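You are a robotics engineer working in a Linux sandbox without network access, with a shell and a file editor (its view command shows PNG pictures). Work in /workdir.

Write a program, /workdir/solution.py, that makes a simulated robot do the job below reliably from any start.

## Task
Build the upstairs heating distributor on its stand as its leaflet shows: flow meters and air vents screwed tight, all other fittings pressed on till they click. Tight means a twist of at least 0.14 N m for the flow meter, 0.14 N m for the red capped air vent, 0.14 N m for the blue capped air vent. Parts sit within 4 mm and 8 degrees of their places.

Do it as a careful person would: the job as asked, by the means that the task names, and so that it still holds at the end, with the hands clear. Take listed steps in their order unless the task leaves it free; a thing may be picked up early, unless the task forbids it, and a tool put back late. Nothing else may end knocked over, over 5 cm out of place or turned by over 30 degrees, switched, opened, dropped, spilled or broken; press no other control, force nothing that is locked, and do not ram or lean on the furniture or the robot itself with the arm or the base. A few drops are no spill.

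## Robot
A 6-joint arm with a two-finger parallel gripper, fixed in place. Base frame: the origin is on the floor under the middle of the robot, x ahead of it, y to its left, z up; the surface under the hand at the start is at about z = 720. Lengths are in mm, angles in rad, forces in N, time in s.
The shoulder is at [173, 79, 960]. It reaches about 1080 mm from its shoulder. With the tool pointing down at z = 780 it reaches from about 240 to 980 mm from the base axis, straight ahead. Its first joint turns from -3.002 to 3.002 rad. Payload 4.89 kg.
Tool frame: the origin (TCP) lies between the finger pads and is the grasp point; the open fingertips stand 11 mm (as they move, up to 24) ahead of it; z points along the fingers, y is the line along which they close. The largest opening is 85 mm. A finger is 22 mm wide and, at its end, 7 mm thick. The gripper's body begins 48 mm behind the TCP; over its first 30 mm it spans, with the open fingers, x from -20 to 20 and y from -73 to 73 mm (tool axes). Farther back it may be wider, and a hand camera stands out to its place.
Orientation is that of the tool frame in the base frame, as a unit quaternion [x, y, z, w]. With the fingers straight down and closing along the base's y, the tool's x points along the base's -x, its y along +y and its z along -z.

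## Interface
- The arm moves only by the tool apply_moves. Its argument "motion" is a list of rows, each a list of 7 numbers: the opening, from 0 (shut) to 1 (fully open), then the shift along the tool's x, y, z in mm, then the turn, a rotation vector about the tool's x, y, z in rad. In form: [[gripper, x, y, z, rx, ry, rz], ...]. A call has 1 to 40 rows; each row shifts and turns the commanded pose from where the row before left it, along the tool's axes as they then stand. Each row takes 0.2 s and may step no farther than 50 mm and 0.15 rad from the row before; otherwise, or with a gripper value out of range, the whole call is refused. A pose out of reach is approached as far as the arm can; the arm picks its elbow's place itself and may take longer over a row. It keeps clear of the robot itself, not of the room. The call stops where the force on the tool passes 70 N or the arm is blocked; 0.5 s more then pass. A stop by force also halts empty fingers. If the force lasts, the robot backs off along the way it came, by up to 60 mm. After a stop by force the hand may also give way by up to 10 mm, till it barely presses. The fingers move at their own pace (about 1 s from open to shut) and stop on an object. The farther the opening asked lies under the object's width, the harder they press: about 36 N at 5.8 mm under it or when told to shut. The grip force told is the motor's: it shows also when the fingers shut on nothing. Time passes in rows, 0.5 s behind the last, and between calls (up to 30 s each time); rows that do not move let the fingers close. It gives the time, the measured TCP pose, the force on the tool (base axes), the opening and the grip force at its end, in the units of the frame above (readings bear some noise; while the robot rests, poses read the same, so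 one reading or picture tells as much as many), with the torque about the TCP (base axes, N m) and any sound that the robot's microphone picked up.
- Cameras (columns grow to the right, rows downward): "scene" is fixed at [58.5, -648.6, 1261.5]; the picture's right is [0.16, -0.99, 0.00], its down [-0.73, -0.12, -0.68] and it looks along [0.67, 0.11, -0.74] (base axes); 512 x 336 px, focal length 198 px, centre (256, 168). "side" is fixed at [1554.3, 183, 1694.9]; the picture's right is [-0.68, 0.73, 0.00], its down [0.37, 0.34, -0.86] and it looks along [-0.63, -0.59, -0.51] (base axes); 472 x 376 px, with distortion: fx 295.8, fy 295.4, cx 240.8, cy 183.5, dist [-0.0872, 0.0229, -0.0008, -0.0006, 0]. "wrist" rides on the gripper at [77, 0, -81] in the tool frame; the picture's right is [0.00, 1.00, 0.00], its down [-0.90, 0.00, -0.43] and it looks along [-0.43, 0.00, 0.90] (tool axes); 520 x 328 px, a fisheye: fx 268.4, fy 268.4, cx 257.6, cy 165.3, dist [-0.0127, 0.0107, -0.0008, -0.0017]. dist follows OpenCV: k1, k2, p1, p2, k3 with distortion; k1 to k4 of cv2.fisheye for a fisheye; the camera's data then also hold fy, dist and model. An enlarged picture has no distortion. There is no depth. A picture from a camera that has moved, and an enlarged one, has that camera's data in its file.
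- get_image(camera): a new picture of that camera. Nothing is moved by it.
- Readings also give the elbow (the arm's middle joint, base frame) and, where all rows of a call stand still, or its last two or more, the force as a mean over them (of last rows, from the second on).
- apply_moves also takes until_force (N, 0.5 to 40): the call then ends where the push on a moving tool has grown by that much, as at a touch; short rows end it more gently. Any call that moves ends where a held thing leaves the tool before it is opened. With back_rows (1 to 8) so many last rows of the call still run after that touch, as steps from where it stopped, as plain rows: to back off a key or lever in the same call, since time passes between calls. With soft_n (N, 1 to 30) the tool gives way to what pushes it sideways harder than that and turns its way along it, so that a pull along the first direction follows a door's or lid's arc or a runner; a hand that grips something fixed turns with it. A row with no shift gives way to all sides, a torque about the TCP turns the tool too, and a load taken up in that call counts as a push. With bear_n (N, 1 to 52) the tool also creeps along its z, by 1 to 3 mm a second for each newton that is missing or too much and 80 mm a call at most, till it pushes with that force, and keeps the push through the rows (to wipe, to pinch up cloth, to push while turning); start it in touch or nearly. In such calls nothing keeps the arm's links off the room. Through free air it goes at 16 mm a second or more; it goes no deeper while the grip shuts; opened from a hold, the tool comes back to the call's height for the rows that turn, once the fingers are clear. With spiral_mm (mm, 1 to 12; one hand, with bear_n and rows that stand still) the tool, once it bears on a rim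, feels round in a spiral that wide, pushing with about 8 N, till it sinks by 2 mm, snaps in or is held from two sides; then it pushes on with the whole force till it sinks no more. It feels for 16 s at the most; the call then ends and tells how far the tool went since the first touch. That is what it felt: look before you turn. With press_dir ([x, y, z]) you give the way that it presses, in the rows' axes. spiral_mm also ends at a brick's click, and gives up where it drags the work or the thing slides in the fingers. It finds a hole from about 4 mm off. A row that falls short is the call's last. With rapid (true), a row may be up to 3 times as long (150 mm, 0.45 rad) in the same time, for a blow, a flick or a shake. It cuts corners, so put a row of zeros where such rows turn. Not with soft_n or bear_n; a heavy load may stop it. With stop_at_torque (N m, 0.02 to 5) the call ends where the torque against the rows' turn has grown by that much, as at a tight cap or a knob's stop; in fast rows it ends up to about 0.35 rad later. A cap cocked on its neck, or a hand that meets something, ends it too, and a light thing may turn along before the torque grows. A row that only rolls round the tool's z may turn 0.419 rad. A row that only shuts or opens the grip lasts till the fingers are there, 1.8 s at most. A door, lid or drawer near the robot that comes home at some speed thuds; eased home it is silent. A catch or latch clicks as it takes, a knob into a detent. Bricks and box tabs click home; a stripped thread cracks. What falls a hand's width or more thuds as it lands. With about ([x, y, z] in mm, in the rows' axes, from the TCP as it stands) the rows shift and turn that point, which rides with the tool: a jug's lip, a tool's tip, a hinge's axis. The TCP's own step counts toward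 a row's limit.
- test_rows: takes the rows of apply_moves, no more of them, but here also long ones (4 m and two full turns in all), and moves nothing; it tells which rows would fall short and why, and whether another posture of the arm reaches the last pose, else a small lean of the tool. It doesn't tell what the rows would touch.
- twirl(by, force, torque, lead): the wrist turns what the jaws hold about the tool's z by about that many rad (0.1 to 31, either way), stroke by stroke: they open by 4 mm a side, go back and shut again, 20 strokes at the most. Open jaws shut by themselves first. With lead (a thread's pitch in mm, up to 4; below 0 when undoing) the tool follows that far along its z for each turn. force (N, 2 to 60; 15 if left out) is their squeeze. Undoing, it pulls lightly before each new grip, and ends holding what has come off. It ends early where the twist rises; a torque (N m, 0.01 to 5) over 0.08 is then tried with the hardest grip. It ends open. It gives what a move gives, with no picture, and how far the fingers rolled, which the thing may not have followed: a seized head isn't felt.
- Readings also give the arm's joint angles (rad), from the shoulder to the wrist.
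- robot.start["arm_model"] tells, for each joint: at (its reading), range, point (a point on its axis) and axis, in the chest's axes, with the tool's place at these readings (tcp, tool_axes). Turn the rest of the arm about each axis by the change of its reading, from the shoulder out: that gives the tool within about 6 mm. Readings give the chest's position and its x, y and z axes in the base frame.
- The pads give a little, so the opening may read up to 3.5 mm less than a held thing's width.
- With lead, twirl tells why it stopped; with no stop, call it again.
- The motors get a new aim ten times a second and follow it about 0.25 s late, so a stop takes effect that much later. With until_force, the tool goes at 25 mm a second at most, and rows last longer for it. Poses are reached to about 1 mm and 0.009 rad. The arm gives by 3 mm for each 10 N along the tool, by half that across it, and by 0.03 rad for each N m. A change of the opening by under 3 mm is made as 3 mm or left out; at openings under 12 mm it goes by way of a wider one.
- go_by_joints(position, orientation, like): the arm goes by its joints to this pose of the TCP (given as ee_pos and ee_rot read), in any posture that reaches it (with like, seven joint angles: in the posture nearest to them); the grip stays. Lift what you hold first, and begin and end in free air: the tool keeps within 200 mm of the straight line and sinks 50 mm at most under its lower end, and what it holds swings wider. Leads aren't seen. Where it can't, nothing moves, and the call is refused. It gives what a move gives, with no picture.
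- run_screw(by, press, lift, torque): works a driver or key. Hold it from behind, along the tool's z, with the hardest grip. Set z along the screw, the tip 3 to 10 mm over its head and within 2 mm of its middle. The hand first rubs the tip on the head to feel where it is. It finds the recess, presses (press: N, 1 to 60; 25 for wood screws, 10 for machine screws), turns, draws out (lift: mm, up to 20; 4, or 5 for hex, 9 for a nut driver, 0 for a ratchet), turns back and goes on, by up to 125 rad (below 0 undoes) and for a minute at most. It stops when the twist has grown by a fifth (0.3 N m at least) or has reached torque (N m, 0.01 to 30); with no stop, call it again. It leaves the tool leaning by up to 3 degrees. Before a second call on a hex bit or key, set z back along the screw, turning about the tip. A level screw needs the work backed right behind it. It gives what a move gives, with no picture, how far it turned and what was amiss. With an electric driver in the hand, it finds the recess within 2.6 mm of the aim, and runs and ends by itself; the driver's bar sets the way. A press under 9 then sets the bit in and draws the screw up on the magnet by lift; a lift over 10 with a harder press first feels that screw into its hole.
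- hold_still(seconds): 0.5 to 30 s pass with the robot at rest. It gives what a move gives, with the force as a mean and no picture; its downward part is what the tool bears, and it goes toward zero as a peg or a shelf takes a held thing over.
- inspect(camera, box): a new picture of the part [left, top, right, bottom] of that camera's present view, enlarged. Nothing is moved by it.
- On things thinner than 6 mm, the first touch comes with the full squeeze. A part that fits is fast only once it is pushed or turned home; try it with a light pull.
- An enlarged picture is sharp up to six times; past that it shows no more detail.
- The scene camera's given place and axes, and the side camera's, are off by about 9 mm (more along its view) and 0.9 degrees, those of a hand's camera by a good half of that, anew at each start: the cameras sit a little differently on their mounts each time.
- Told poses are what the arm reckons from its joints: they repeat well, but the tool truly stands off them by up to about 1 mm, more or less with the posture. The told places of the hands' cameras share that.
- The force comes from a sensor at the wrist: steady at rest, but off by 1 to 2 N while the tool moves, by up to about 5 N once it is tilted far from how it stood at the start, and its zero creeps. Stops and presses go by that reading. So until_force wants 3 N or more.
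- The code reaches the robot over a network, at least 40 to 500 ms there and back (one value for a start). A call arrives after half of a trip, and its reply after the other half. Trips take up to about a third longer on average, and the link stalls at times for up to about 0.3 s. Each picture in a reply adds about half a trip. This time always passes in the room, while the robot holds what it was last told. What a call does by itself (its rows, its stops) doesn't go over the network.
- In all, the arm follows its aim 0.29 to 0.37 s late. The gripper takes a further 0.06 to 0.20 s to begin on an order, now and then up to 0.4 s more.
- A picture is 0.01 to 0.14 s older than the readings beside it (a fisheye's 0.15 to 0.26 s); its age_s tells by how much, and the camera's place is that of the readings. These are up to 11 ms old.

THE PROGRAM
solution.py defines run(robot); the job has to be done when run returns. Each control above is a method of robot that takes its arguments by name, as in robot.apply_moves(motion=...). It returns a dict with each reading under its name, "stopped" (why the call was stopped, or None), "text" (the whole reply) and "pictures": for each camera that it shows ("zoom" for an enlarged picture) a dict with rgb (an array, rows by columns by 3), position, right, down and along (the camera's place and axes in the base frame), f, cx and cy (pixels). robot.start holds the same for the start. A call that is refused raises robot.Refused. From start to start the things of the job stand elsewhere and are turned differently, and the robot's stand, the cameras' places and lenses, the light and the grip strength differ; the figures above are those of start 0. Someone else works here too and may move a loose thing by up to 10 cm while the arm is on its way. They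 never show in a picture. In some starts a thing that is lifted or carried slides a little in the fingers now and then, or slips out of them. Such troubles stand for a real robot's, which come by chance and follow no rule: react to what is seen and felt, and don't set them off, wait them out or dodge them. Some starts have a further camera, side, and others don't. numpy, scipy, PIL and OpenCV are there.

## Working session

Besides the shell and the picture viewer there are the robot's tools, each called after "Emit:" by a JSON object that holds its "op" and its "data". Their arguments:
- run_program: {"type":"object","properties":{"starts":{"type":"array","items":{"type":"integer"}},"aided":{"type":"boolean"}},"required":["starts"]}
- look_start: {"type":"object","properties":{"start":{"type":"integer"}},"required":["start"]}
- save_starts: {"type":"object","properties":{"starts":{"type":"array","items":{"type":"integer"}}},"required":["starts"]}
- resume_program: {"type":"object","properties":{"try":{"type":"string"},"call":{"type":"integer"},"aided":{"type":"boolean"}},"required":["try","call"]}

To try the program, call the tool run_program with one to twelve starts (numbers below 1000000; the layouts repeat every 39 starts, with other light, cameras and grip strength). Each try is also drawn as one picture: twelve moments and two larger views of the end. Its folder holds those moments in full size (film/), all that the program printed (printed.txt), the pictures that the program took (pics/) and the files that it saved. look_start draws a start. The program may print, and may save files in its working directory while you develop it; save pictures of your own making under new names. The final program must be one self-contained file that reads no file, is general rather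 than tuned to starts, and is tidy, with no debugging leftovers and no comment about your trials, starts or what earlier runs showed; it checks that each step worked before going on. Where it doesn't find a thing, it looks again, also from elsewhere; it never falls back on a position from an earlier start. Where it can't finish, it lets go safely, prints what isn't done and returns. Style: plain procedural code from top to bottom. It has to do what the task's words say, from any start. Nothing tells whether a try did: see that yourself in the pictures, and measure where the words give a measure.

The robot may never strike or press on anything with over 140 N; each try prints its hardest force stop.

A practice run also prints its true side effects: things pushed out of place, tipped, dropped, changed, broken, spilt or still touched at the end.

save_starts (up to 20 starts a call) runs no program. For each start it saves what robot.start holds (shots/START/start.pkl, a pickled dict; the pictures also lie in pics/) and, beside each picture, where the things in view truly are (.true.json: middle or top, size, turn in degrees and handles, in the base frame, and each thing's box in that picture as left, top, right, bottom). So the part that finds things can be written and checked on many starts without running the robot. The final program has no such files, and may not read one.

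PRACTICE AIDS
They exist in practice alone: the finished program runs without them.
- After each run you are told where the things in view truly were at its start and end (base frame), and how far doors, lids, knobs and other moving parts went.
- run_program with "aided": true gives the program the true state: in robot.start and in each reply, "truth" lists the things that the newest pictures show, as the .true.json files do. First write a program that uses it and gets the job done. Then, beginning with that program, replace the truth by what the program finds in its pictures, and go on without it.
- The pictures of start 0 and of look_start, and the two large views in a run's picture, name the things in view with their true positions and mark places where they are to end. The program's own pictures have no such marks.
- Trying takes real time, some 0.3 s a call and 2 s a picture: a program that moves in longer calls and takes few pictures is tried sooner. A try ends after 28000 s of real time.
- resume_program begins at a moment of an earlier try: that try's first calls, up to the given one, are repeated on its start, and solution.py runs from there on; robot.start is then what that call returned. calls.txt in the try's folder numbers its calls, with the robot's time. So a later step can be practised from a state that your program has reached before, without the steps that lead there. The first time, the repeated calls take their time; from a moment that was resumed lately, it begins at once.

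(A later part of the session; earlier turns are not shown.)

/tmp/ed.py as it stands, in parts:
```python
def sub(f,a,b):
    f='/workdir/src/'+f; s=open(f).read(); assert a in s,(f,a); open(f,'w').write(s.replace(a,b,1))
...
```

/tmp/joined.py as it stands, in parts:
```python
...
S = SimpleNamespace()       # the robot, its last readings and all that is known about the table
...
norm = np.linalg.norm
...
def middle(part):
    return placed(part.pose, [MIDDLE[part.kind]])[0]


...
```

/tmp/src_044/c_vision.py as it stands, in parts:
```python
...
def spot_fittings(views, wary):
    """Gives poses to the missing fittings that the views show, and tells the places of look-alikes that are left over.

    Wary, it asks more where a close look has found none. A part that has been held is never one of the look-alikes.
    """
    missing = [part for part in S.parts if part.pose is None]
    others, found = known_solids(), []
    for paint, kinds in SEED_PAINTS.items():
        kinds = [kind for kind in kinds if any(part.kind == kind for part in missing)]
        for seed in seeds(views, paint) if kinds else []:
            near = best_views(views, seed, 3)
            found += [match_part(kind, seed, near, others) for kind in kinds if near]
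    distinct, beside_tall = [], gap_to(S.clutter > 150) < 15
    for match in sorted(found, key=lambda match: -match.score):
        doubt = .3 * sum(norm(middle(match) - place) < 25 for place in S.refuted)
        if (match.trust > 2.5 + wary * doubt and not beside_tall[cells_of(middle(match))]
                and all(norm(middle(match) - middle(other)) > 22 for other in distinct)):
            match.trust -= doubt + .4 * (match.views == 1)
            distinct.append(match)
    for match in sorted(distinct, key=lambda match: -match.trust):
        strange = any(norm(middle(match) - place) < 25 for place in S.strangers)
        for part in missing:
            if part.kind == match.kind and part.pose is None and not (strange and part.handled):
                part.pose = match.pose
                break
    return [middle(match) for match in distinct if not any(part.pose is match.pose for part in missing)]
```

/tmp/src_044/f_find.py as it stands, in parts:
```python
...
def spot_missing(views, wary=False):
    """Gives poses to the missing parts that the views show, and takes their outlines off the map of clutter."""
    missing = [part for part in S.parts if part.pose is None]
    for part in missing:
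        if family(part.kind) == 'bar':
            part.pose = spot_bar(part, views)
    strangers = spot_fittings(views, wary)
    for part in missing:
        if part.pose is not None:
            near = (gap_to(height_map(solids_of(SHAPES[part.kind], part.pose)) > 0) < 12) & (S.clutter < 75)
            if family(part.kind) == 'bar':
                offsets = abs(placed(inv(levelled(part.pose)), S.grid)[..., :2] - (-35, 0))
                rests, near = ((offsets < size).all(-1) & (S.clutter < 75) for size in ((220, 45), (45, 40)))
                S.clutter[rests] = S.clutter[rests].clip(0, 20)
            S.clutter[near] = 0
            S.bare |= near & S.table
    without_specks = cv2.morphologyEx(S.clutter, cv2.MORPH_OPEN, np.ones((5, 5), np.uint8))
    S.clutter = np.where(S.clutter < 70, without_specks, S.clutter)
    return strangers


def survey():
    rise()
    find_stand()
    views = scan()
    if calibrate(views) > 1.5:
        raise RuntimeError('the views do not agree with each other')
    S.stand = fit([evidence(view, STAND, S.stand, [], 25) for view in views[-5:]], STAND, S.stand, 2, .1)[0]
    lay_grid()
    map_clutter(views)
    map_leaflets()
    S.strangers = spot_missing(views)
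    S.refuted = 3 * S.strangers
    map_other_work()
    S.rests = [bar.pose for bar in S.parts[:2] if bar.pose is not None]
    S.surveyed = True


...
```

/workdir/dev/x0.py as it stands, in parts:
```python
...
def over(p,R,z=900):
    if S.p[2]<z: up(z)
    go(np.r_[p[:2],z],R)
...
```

View /workdir/view/a.png

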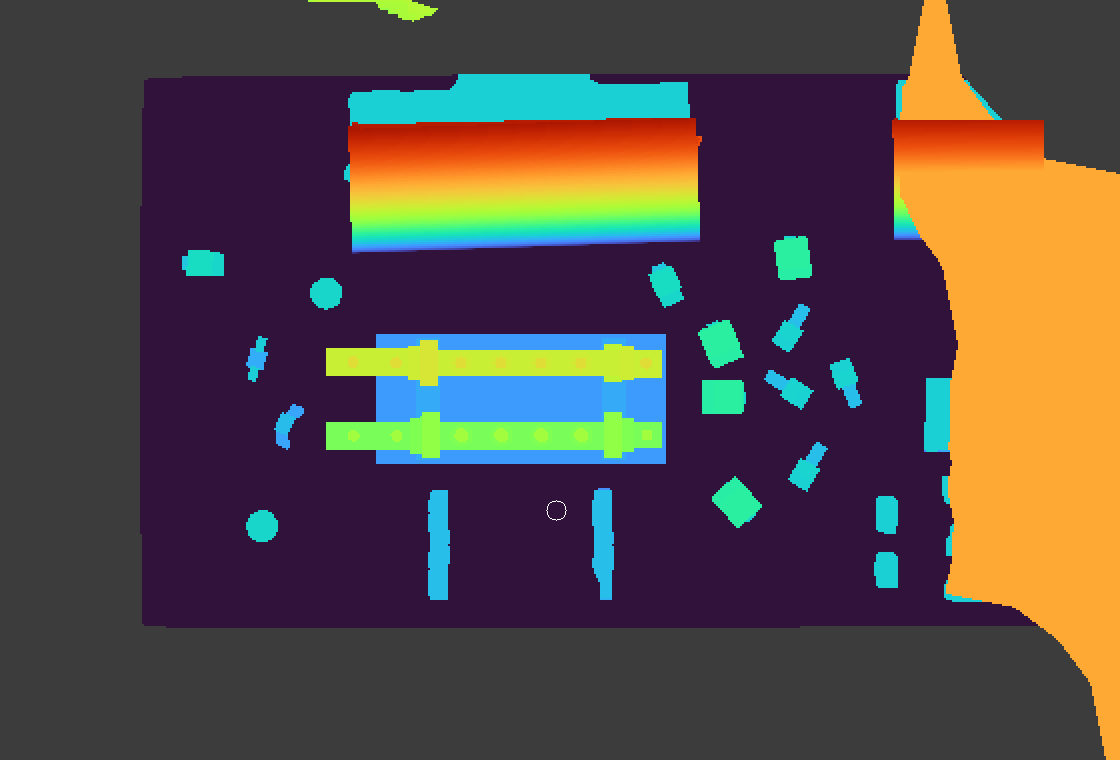

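```bash
cd /workdir && python - <<'E'
import sys; sys.path.insert(0,'dev')
from ed import *
sub('c_vision.py','''    """Gives poses to the missing fittings that the views show, and tells the places of look-alikes that are left over.

    Wary, it asks more where a close look has found none. A part that has been held is never one of the look-alikes.
''','''    """Gives poses to the missing fittings that the views show, and tells which matches are left over.

    Wary, it asks more where a close look has found none. A part that has been held is not a stranger: a look-alike
    that lay far from the stand from the first.
''')
sub('c_vision.py','''any(norm(middle(match) - place) < 25 for place in S.strangers)''','''any(other.kind == match.kind and norm(middle(other) - middle(match)) < 20 for other in S.strangers)''')
sub('c_vision.py','''    return [middle(match) for match in distinct if''','''    return [match for match in distinct if''')
sub('f_find.py','''    S.strangers = spot_missing(views)
    S.refuted = 3 * S.strangers
''','''    left_over = spot_missing(views)
    S.refuted = 3 * [middle(match) for match in left_over]
    S.strangers = [match for match in left_over if norm(middle(match) - S.stand[:3, 3]) > 430]
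''')
sub('f_find.py','''    strangers = spot_fittings(views, wary)''','''    left_over = spot_fittings(views, wary)''')
sub('f_find.py','''    return strangers''','''    return left_over''')
E
sed -n '/^44[3-9] /p;/^45[0-2] /p' runs/048_start7812/trace.txt | cut -c1-260; echo; python dev/tv.py runs/048_start7812 100 212 | cut -c1-200;  sed -n '/^18[7-9] /p;/^19[0-8] /p' runs/048_start7812/trace.txt | cut -c1-330; echo; python dev/tv.py runs/048_start7817 | grep -B3 -A3 "could not go" | cut -c1-200; grep -n "leant\|blocked\|out of reach" runs/048_start7817/trace.txt | cut -c1-330
```

```text
443 work_on/take/travel 26  t 1742.5 [734.6, -381.9, 819.3] F [-0.4, 0.3, 0.0] T [-0.05, -0.06, 0.06] w 56.4
444 work_on/take/picture picture 
445 work_on/take/sweep 1  t 1745.0 [734.4, -382.1, 809.7] F [-0.5, -0.3, 0.3] T [0.03, -0.08, 0.05] w 56.4
446 work_on/take/lower 9 {'until_force': 7} t 1748.4 [735.0, -381.8, 759.9] F [-0.4, -0.1, 0.4] T [0.02, -0.06, 0.04] w 56.4
447 work_on/take/grip 1  t 1750.6 [734.8, -381.5, 759.1] F [-0.3, 0.0, 0.3] T [-0.02, -0.04, 0.05] w 39.6
448 work_on/take/back_off 5  t 1752.6 [735.2, -381.7, 819.9] F [-0.1, -0.2, -0.5] T [0.0, -0.02, 0.03] w 39.6
449 press_on/bring/travel 7  t 1755.1 [619.8, -363.7, 852.2] F [-0.4, 0.0, 0.4] T [0.0, -0.06, 0.04] w 31.6 heard: thud stopped in row 7: the held thing left the tool; the commanded pose is now the measured one
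450 recover/back_off 5  t 1757.1 [619.5, -363.4, 912.3] F [-0.6, -0.2, 0.1] T [0.01, -0.07, 0.03] w 31.6 heard: thud
451 search/look_at/travel 4  t 1759.1 [697.1, -423.9, 996.9] F [-0.8, 0.3, 0.3] T [-0.08, -0.14, -0.02] w 85.2
452 search/look_at/picture picture 

 ^-0.9
  bar True[-0.6 45.4 62.] flow bar: no truth
= 107 return bar
  109 return bar final c0.0 w 32 16 across 32 roll [0,] r 0 sw0 pitch 0 from [-33. -214.] to [0. -45.] ^0.3 w32.0 ^-1.1
  bar True[-1. -44.9 29.5] return bar: no truth
= 123
  125 actuator to spot c18.6 w 40 16 sw52 pitch 90 from [222. -262.] to [0. -150.] ^-0.5 w40.0 ^-0.5
= 135 ^-0.0 w32.0
  145 meter c 9.3 30 [-0.9 0.5] toolz [0.2 0.2] [307.9 -240.9] 984 axis [0.5 0.9] ^0.1
  150  to [282.3 -225.3] ^5.5 ^5.5 ^5.7 ^6.8 ^5.8 ^5.7
  bar True[-0.2 -44.8 29.5] return bar: no truth
= 168
  172 !!! search meter (array([281.9, -229.1, 13.]), 'meter: no truth')
= 172
  174 meter to spot c39.5 w 58 16 sw68 pitch 90 from [281.9 -229.] to [223.5 11.8] ^0.4 w58.0 ^0.2
= 184 return bar
  186 meter to spot c42.3 w 26 9 sw128 pitch 90 from [38.1 120.4] to [-248.5 -134.7]
  190 !!! Setback: the arm could not go down.
  194 meter to spot c43.3 w 26 9 sw128 pitch 90 from [38.1 120.4] to [-248.5 -134.7]
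  198 !!! Setback: the arm could not go down.
  202 meter to spot c43.8 w 26 16 sw128 pitch 90 from [38. 120.5] to [-248.5 -134.5] ^0.2 w25.6 ^0.3
= 212 clip
187 work_on/take/travel 8  t 496.8 [552.4, -175.9, 811.2] F [0.4, 1.6, -0.4] T [-0.13, 0.0, -0.09] w 34.8
188 work_on/take/picture picture 
189 work_on/take/sweep 1  t 499.2 [552.3, -175.6, 801.7] F [0.6, 1.1, -0.1] T [-0.09, 0.02, -0.04] w 34.8
190 work_on/take/lower 9 {'until_force': 7} t 502.7 [552.3, -175.8, 752.0] F [0.4, 1.3, 0.1] T [-0.15, 0.02, -0.05] w 34.8 the forearm leant on something, up to 9 N
191 clear_site/recover/back_off 5  t 504.6 [551.7, -175.8, 812.1] F [0.3, 1.0, 0.1] T [-0.11, 0.02, -0.07] w 34.8 the forearm leant on something, up to 5 N
192 clear_site/recover 3  t 507.1 [514.8, -129.5, 911.7] F [0.5, 1.8, 0.2] T [-0.2, 0.06, -0.1] w 34.8
193 recheck/look_at/travel 23  t 513.9 [565.4, -146.4, 831.1] F [-0.3, 0.1, 0.2] T [0.0, -0.06, 0.04] w 85.2
194 recheck/look_at/picture picture 
195 work_on/take/travel 11  t 519.7 [552.2, -175.1, 811.7] F [0.5, 1.5, 0.1] T [-0.16, 0.05, -0.06] w 35.6
196 work_on/take/picture picture 
197 work_on/take/sweep 1  t 522.0 [552.1, -175.2, 802.1] F [0.3, 1.2, 0.2] T [-0.13, 0.04, -0.05] w 35.6
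198 work_on/take/lower 9 {'until_force': 7} t 525.4 [552.0, -176.1, 752.4] F [0.9, 1.3, 0.4] T [-0.17, 0.11, -0.04] w 35.6 the forearm leant on something, up to 5 N

  278 clip final c4.9 w 55 16 sw7 pitch 0 from [-117.2 122.4] to [-115.1 45.] ^0.3 w54.4 ^0.9 heard: snap ^-0.2
= 290 clip
  292 clip final c8.3 w 55 16 sw7 pitch 0 from [-207.4 111.] to [113.5 45.5]
  296 !!! Setback: the arm could not go down. | rc300 FALSE  recheck False None
  304 !!! search clip (array([-207.3, 111.7, 11.5]), 'clip: no truth')
  306 clip final c11.6 w 55 16 sw7 pitch 0 from [-206.6 111.2] to [113.5 45.5]
  310 !!! Setback: the arm could not go down.
  314 clip final c14.3 w 55 16 sw7 pitch 0 from [-206.9 111.5] to [113.5 45.5] ^-0.4 w54.4 ^0.9 heard: snap ^-0.3
= 326 blue vent
  329 blue vent to spot c18.5 w 30 16 sw45 pitch 90 from [-425.7 64.8] to [-380. 120.] ^-0.7 w29.5 ^-0.1
401:296 work_on/take/lower 9 {'until_force': 7} t 749.4 [402.7, -482.2, 744.5] F [1.3, -0.5, 0.1] T [0.09, 0.17, -0.02] w 71.2 the forearm leant on something, up to 5 N
403:297 recover/back_off 5  t 751.1 [402.7, -481.9, 804.1] F [0.9, -0.3, -0.3] T [0.06, 0.12, -0.04] w 71.2 the forearm leant on something, up to 4 N
420:310 work_on/take/lower 9 {'until_force': 7} t 773.4 [403.1, -482.2, 744.1] F [1.2, 0.4, -0.5] T [-0.05, 0.15, -0.03] w 71.2 the forearm leant on something, up to 5 N
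422:311 recover/back_off 5  t 775.1 [403.0, -481.8, 804.2] F [0.8, -0.5, -0.5] T [0.08, 0.09, -0.03] w 71.2 the forearm leant on something, up to 5 N
```

```bash
cd /workdir && python dev/tv.py runs/048_start7815 | grep -B6 -A8 "no way" | cut -c1-200;  python dev/tv.py runs/048_start7815 | tail -8 | cut -c1-200; echo;  python dev/tv.py runs/048_start7822 | grep -B3 -A22 "blue handle left" | cut -c1-200; echo; python dev/tv.py runs/048_start7813 | grep -B3 -A12 "finger met" | cut -c1-200
```

```text
  527 blue handle final c1.4 w 54 16 sw0 pitch 0 from [-309.6 -120.7] to [-210.1 -45.] ^0.3 w54.0 ^1.9 ^-2.5 heard: snap STOP ^0.1
= 543 red handle
  545 red handle to spot c21.1 w 54 16 sw60 pitch 90 from [-338.6 62.6] to [-330. 40.] ^-0.2 w54.0 ^-0.2
  557 red handle final c0.3 w 54 16 sw0 pitch 0 from [-330. 40.] to [-210. 43.9] ^0.3 w54.0 ^10.7 spiral54.0  [0.0, 0.0, -8.8] SANK heard: snap ^-1.9
= 570 blue dial
  574 red dial to spot c12.9 w 37.5 16 sw0 pitch 0 from [-274. 117.] to [-330. 80.] ^-0.2 w37.5 ^0.2
  586 !!! Setback: the fingers find no way to the blue dial.
  589 !!! Setback: the fingers find no way to the blue dial.
  592 !!! Setback: the fingers find no way to the blue dial.
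  595 blue dial to spot c49.4 w 37.5 9 sw52 pitch 0 from [-177. 112.8] to [270. 10.] ^-0.3 w37.5 ^-0.1
  608 blue dial final c0.3 w 37.5 16 sw0 pitch 0 from [269.8 9.2] to [-156.1 -45.] ^0.7 w38.1 ^5.0 heard: snap ^-1.2
= 620 red dial
  622 red dial final c0.3 w 37.5 16 sw0 pitch 0 from [-330.2 78.9] to [-156. 44.1] ^-0.7 w38.1 ^5.5 heard: snap ^0.1
  635 !!! filled 20 t 2187.9 cpu 177 wall 4009
  586 !!! Setback: the fingers find no way to the blue dial.
  589 !!! Setback: the fingers find no way to the blue dial.
  592 !!! Setback: the fingers find no way to the blue dial.
  595 blue dial to spot c49.4 w 37.5 9 sw52 pitch 0 from [-177. 112.8] to [270. 10.] ^-0.3 w37.5 ^-0.1
  608 blue dial final c0.3 w 37.5 16 sw0 pitch 0 from [269.8 9.2] to [-156.1 -45.] ^0.7 w38.1 ^5.0 heard: snap ^-1.2
= 620 red dial
  622 red dial final c0.3 w 37.5 16 sw0 pitch 0 from [-330.2 78.9] to [-156. 44.1] ^-0.7 w38.1 ^5.5 heard: snap ^0.1
  635 !!! filled 20 t 2187.9 cpu 177 wall 4009

  482 actuator final c0.0 w 40 16 sw0 pitch 0 from [331.2 111.2] to [75.1 -44.8] ^0.2 w39.6 ^1.6 ^1.3 heard: snap ^-2.6
= 498 blue handle
  500 blue handle to spot c18.0 w 54 16 sw52 pitch 90 from [-432.8 -106.9] to [270. 10.] ^0.5 w53.6 heard: thud stopped in row 8: the held t [507 set_down/bring/travel LEFT]
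  507 !!! Setback: the blue handle left the fingers.
  512 !!! search blue handle (array([-384.6, 47.6, 9.5]), 'blue handle: no truth')
  514 blue handle to spot c34.2 w 54 16 sw90 pitch 90 from [-385.9 48.5] to [-321.2 31.8] ^0.4 w54.0 ^0.0
  526 blue handle to spot c17.1 w 54 16 sw38 pitch 90 from [-333.5 42.2] to [-330. 40.] ^0.0 w46.4 w70.4
  532 !!! Setback: the fingers did not shut on the blue handle as they should.
  537 !!! search blue handle (array([-332.4, 36. , 9.5]), 'blue handle: no truth')
  539 blue handle to spot c17.2 w 54 16 sw52 pitch 90 from [-334.1 37.6] to [-330. 40.] ^0.5 w46.4 w70.4
  545 !!! Setback: the fingers did not shut on the blue handle as they should.
  550 !!! search blue handle (array([-331. , 36.2, 9.5]), 'blue handle: no truth')
  552 blue handle to spot c20.1 w 54 16 sw38 pitch 90 from [-334.6 38.5] to [-330. 40.] ^0.3 w46.4 w70.4
  558 !!! Setback: the fingers did not shut on the blue handle as they should.
  565 !!! search blue handle (array([-333.5, 33.7, 9.5]), 'blue handle: no truth')
  568 blue handle c 3.4 30 [0.7 -0.7] toolz [0. -0.] [-335. 35.] 701 axis [-0.8 0.6] ^0.6
  573  to [-313.8 13.8]
  577 !!! search blue handle (array([-317. , 18.8, 9.5]), 'blue handle: no truth')
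  579 blue handle to spot c20.3 w 54 16 sw52 pitch 90 from [-317.5 19.4] to [-330. 40.] ^0.1 w54.0 ^-0.8
  591 blue handle final c1.6 w 54 16 sw0 pitch 0 from [-329.5 40.5] to [-209.9 -45.4] ^0.2 w54.0 ^1.8 heard: snap ^-0.4
= 603 red handle
  605 red handle to spot c17.7 w 54 16 sw38 pitch 90 from [-374.6 167.7] to [-330. 50.] ^0.0 w54.0 ^-0.7
  617 red handle final c0.4 w 54 16 sw0 pitch 0 from [-328.7 50.] to [-209.7 43.7] ^0.4 w54.0 ^11.9 spiral54.0  [-1.1, 2.3, -9.7] SANK heard: snap STOP ^-0.4
= 630 blue dial
  632 blue dial to spot c13.2 w 37.5 16 sw22 pitch 0 from [-264.7 -26.2] to [-330. -0.] ^-0.5 w38.0 ^-0.2
  644 blue dial final c0.2 w 37.5 16 sw0 pitch 0 from [-329.9 -0.9] to [-155.9 -45.3] ^-0.2 w38.0 ^5.1 heard: snap ^0.5

= 150
  152 actuator to spot c39.3 w 51.5 16 sw112 pitch 90 from [301.8 -152.9] to [371.5 -35.7] ^-0.4 w50.8 ^-0.1
= 162 ^12.4
  170 !!! Setback: a finger met something beside the return bar.
= 171
  173 return bar final c0.2 w 32 16 across 32 roll [0,] r 0 sw0 pitch 0 from [-32.8 -45.2] to [-0. -45.] ^0.1 w32.0 [179 work_on/take/back_off LEFT]
  179 !!! Setback: the return bar left the fingers.
= 180
  184 !!! search return bar (array([-33.7, -45.9, 51.5]), 'return bar: no truth')
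= 184
  186 return bar final c0.2 w 32 16 across 32 roll [0,] r 0 sw0 pitch 0 from [-33.9 -45.9] to [-0. -45.] ^-0.1 w32.0 ^-0.2
  bar True[0.4 -45.4 29.5] return bar: no truth
= 200 ^-0.2 w32.0
  210 actuator c 11.2 105 [-0.7 0.8] toolz [0.1 -0.4] [395.1 -204.2] 1044 axis [-0.8 -0.7] ^-1.5
  215  to [325.7 -125.4] ^0.2
  bar True[0.2 -45.5 29.5] return bar: no truth
```

```bash
cd /workdir && ls && wc -l src/*.py && awk 'length>120' src/*.py | head && ls runs | tail -15
```

```text
dev
pics
runs
shots
solution.py
src
start0
states
view
  244 src/a_model.py
  196 src/b_space.py
  500 src/c_vision.py
  156 src/d_motion.py
  294 src/e_plan.py
  159 src/f_find.py
  348 src/g_work.py
 1897 total
045_start3902
046_start3902
047_start3902
048_start7811
048_start7812
048_start7813
048_start7815
048_start7816
048_start7817
048_start7818
048_start7819
048_start7821
048_start7822
048_start7823
048_start7824
```

```bash
cd /workdir && cat src/f_find.py
```

```text
# ------------------------------------------------------------------------------------------------ finding things

ON_SEAT = .25                           # the least match of a fitting that stands on its seat
SCANS = (0, 70, -70, 0, 130, -130)      # how far to one side the table is scanned for a part, one time after another


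def rise():
    """Lifts the hand high over the table."""
    posture = posture_of(S.aim)
    posture[2] += max(0, TOP + 480 - S.aim[2, 3])
    posture[1] = min(posture[1], np.sqrt(800 ** 2 - posture[2] ** 2))
    sweep(tool_at(posture))


def find_stand():
    """Looks down for the stand, first where the hand is, then from over other parts of the table that it has seen."""
    facing, seen = np.arctan2(*(S.aim[:3, 3] - SHOULDER)[1::-1]), []
    for share, reach in ((.5, 600), (.25, 600), (.75, 600), (.5, 600), (.3, 800), (.7, 800), (.5, 800)):
        below, S.tint = frame(*SHOULDER[:2], TOP, facing), None
        view = view_from(*placed(below, [(560, 0, 600), (reach, 0, 0)]), facing + np.pi, 225)
        S.stand = spot_stand(view)
        if S.stand is not None:
            return
        plane = plane_under(view)
        x, y, _ = (plane[bare_table(view, plane)] - SHOULDER).T
        seen += list(np.arctan2(y, x)[abs(np.hypot(x, y) - 660) < 120])
        facing = np.quantile(seen or [facing], share)
    raise RuntimeError('the stand is nowhere to be seen')


def scan(aside=0):
    """Two rows of overlapping views of the whole table, and some of the stand; from a little to one side if asked."""
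    stations = [((x, -110, 500), (x, -110, 0), -90, 170) for x in range(-420, 481, 150)]
    stations += [((x, 170, 520), (x, 170, 0), 90, 190) for x in range(480, -421, -150)]
    stations += [((x, y, 440), (-20, -70, 20), heading, 135)
                 for x, y, heading in ((-150, -70, 90), (0, 60, 45), (150, -70, 0), (0, -200, 45), (-60, -40, 180))]
    yaw = np.arctan2(S.stand[1, 0], S.stand[0, 0])
    rise()
    return [view_from(*placed(S.stand, [np.add(eye, (aside, -aside, 0)), target]), yaw + heading * DEG, half)
            for eye, target, heading, half in stations]


def spot_missing(views, wary=False):
    """Gives poses to the missing parts that the views show, and takes their outlines off the map of clutter."""
    missing = [part for part in S.parts if part.pose is None]
    for part in missing:
        if family(part.kind) == 'bar':
            part.pose = spot_bar(part, views)
    left_over = spot_fittings(views, wary)
    for part in missing:
        if part.pose is not None:
            near = (gap_to(height_map(solids_of(SHAPES[part.kind], part.pose)) > 0) < 12) & (S.clutter < 75)
            if family(part.kind) == 'bar':
                offsets = abs(placed(inv(levelled(part.pose)), S.grid)[..., :2] - (-35, 0))
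                rests, near = ((offsets < size).all(-1) & (S.clutter < 75) for size in ((220, 45), (45, 40)))
                S.clutter[rests] = S.clutter[rests].clip(0, 20)
            S.clutter[near] = 0
            S.bare |= near & S.table
    without_specks = cv2.morphologyEx(S.clutter, cv2.MORPH_OPEN, np.ones((5, 5), np.uint8))
    S.clutter = np.where(S.clutter < 70, without_specks, S.clutter)
    return left_over


def survey():
    rise()
    find_stand()
    views = scan()
    if calibrate(views) > 1.5:
        raise RuntimeError('the views do not agree with each other')
    S.stand = fit([evidence(view, STAND, S.stand, [], 25) for view in views[-5:]], STAND, S.stand, 2, .1)[0]
    lay_grid()
    map_clutter(views)
    map_leaflets()
    left_over = spot_missing(views)
    S.refuted = 3 * [middle(match) for match in left_over]
    S.strangers = [match for match in left_over if norm(middle(match) - S.stand[:3, 3]) > 430]
    map_other_work()
    S.rests = [bar.pose for bar in S.parts[:2] if bar.pose is not None]
    S.surveyed = True


def search(part):
    """Looks for a missing part: round the place where it was last seen, from several sides, then all over the table."""
    if part.last_seen is not None:
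        ground, views, part.last_seen = np.r_[part.last_seen[:2], TOP + 20], [], None
        for distance, slant, turn in ((380, 0, 0), (330, 25, 90), (300, 25, 90), (260, 38, 90)):
            views.append(look_at(ground, distance, 165, S.aim @ frame(yaw=turn * DEG), slant))
            if len(views) > 1:
                spot_missing(views, True)
            if part.pose is not None:
                return
        for seat in SEATS[2:]:
            if seat[0] == part.kind and not is_filled(seat) and norm((seat_pose(seat)[:3, 3] - ground)[:2]) < 40:
                pose, match = match_on_seat(part, seat_pose(seat), views)
                if match > ON_SEAT:
                    part.pose = pose
                    return
    if part.scans < len(SCANS):
        spot_missing(scan(SCANS[part.scans]))
        part.scans = part.scans + 1 if part.pose is None else 0


def refute(part):
    """Gives up what was believed about a part's pose. It will be looked for from there."""
    part.pose, part.last_seen = None, middle(part)
    S.refuted.append(part.last_seen)


def recheck(part, like):
    """Looks closely at a loose part and corrects its pose. Gives the view, or None if the part isn't there."""
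    rough, part.last_seen, bar = part.pose, middle(part), family(part.kind) == 'bar'
    view = look_at(placed(rough, [(0, 0, 34)])[0], 240, 165, like) if bar else look_at(middle(part), 200, 120, like)
    if bar:
        pose, match = fit_bar(part, rough, [view], (0, 1, 5))
        seen = match > .2
    elif part.last_seen[2] > TOP + 50:
        pose, match = match_on_seat(part, rough, [view])
        seen = match > ON_SEAT
    else:
        match = match_part(part.kind, placed(rough, [anchor_of(part.kind)])[0], [view], known_solids(part),
                           np.arccos(rough[2, 2].clip(-1, 1)))
        pose, seen = match.pose, match.trust > 2.4 and norm(middle(match) - middle(part)) < 45
    if not seen:
        refute(part)
        S.setbacks.append(view.tool)
        return None
    part.pose = along_needle(part.kind, pose, [view])
    return view


def confirm(part, views):
    """Refines a part's pose with a last view from over it. Raises if that doesn't show it."""
    shape = SHAPES[part.kind]
    if family(part.kind) == 'bar':
        pose = fit_bar(part, part.pose, views, (0, 1, 2, 4, 5))[0]
        match = fit_bar(part, pose, views[-1:], ())[1]
    else:
        patches = [evidence(view, shape, part.pose, known_solids(part), 15) for view in views]
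        pose = fit(patches, shape, part.pose, .7, .1)[0]
        match = quality(patches[-1:], shape, pose)[0]
    if match < -.15:
        raise RuntimeError(f'the {part.kind} is no longer where it was')
    part.pose = along_needle(part.kind, pose, views)


def measure_bar(bar, seat):
    """Measures the pose of a bar on the stand, and tells whether it lies right down in its cradles."""
    point = placed(seat, [(0, 0, 34)])[0]
    views = [look_at(point, 220, 150, S.stand @ frame(yaw=yaw) @ DOWN) for yaw in (np.pi / 2, -np.pi / 2)]
    bar.pose, match = fit_bar(bar, seat, views, (0, 1, 2, 4, 5))
    off = inv(seat) @ bar.pose
    if match < .2:
        bar.pose, bar.last_seen = None, point
    elif (abs(off[:3, 3]) < 4.5).all() and abs(off[2, 0]) < 2 * DEG:
        bar.pose = fit_bar(bar, seat, views, (0, 1, 5))[0]
        return True
    return False
```

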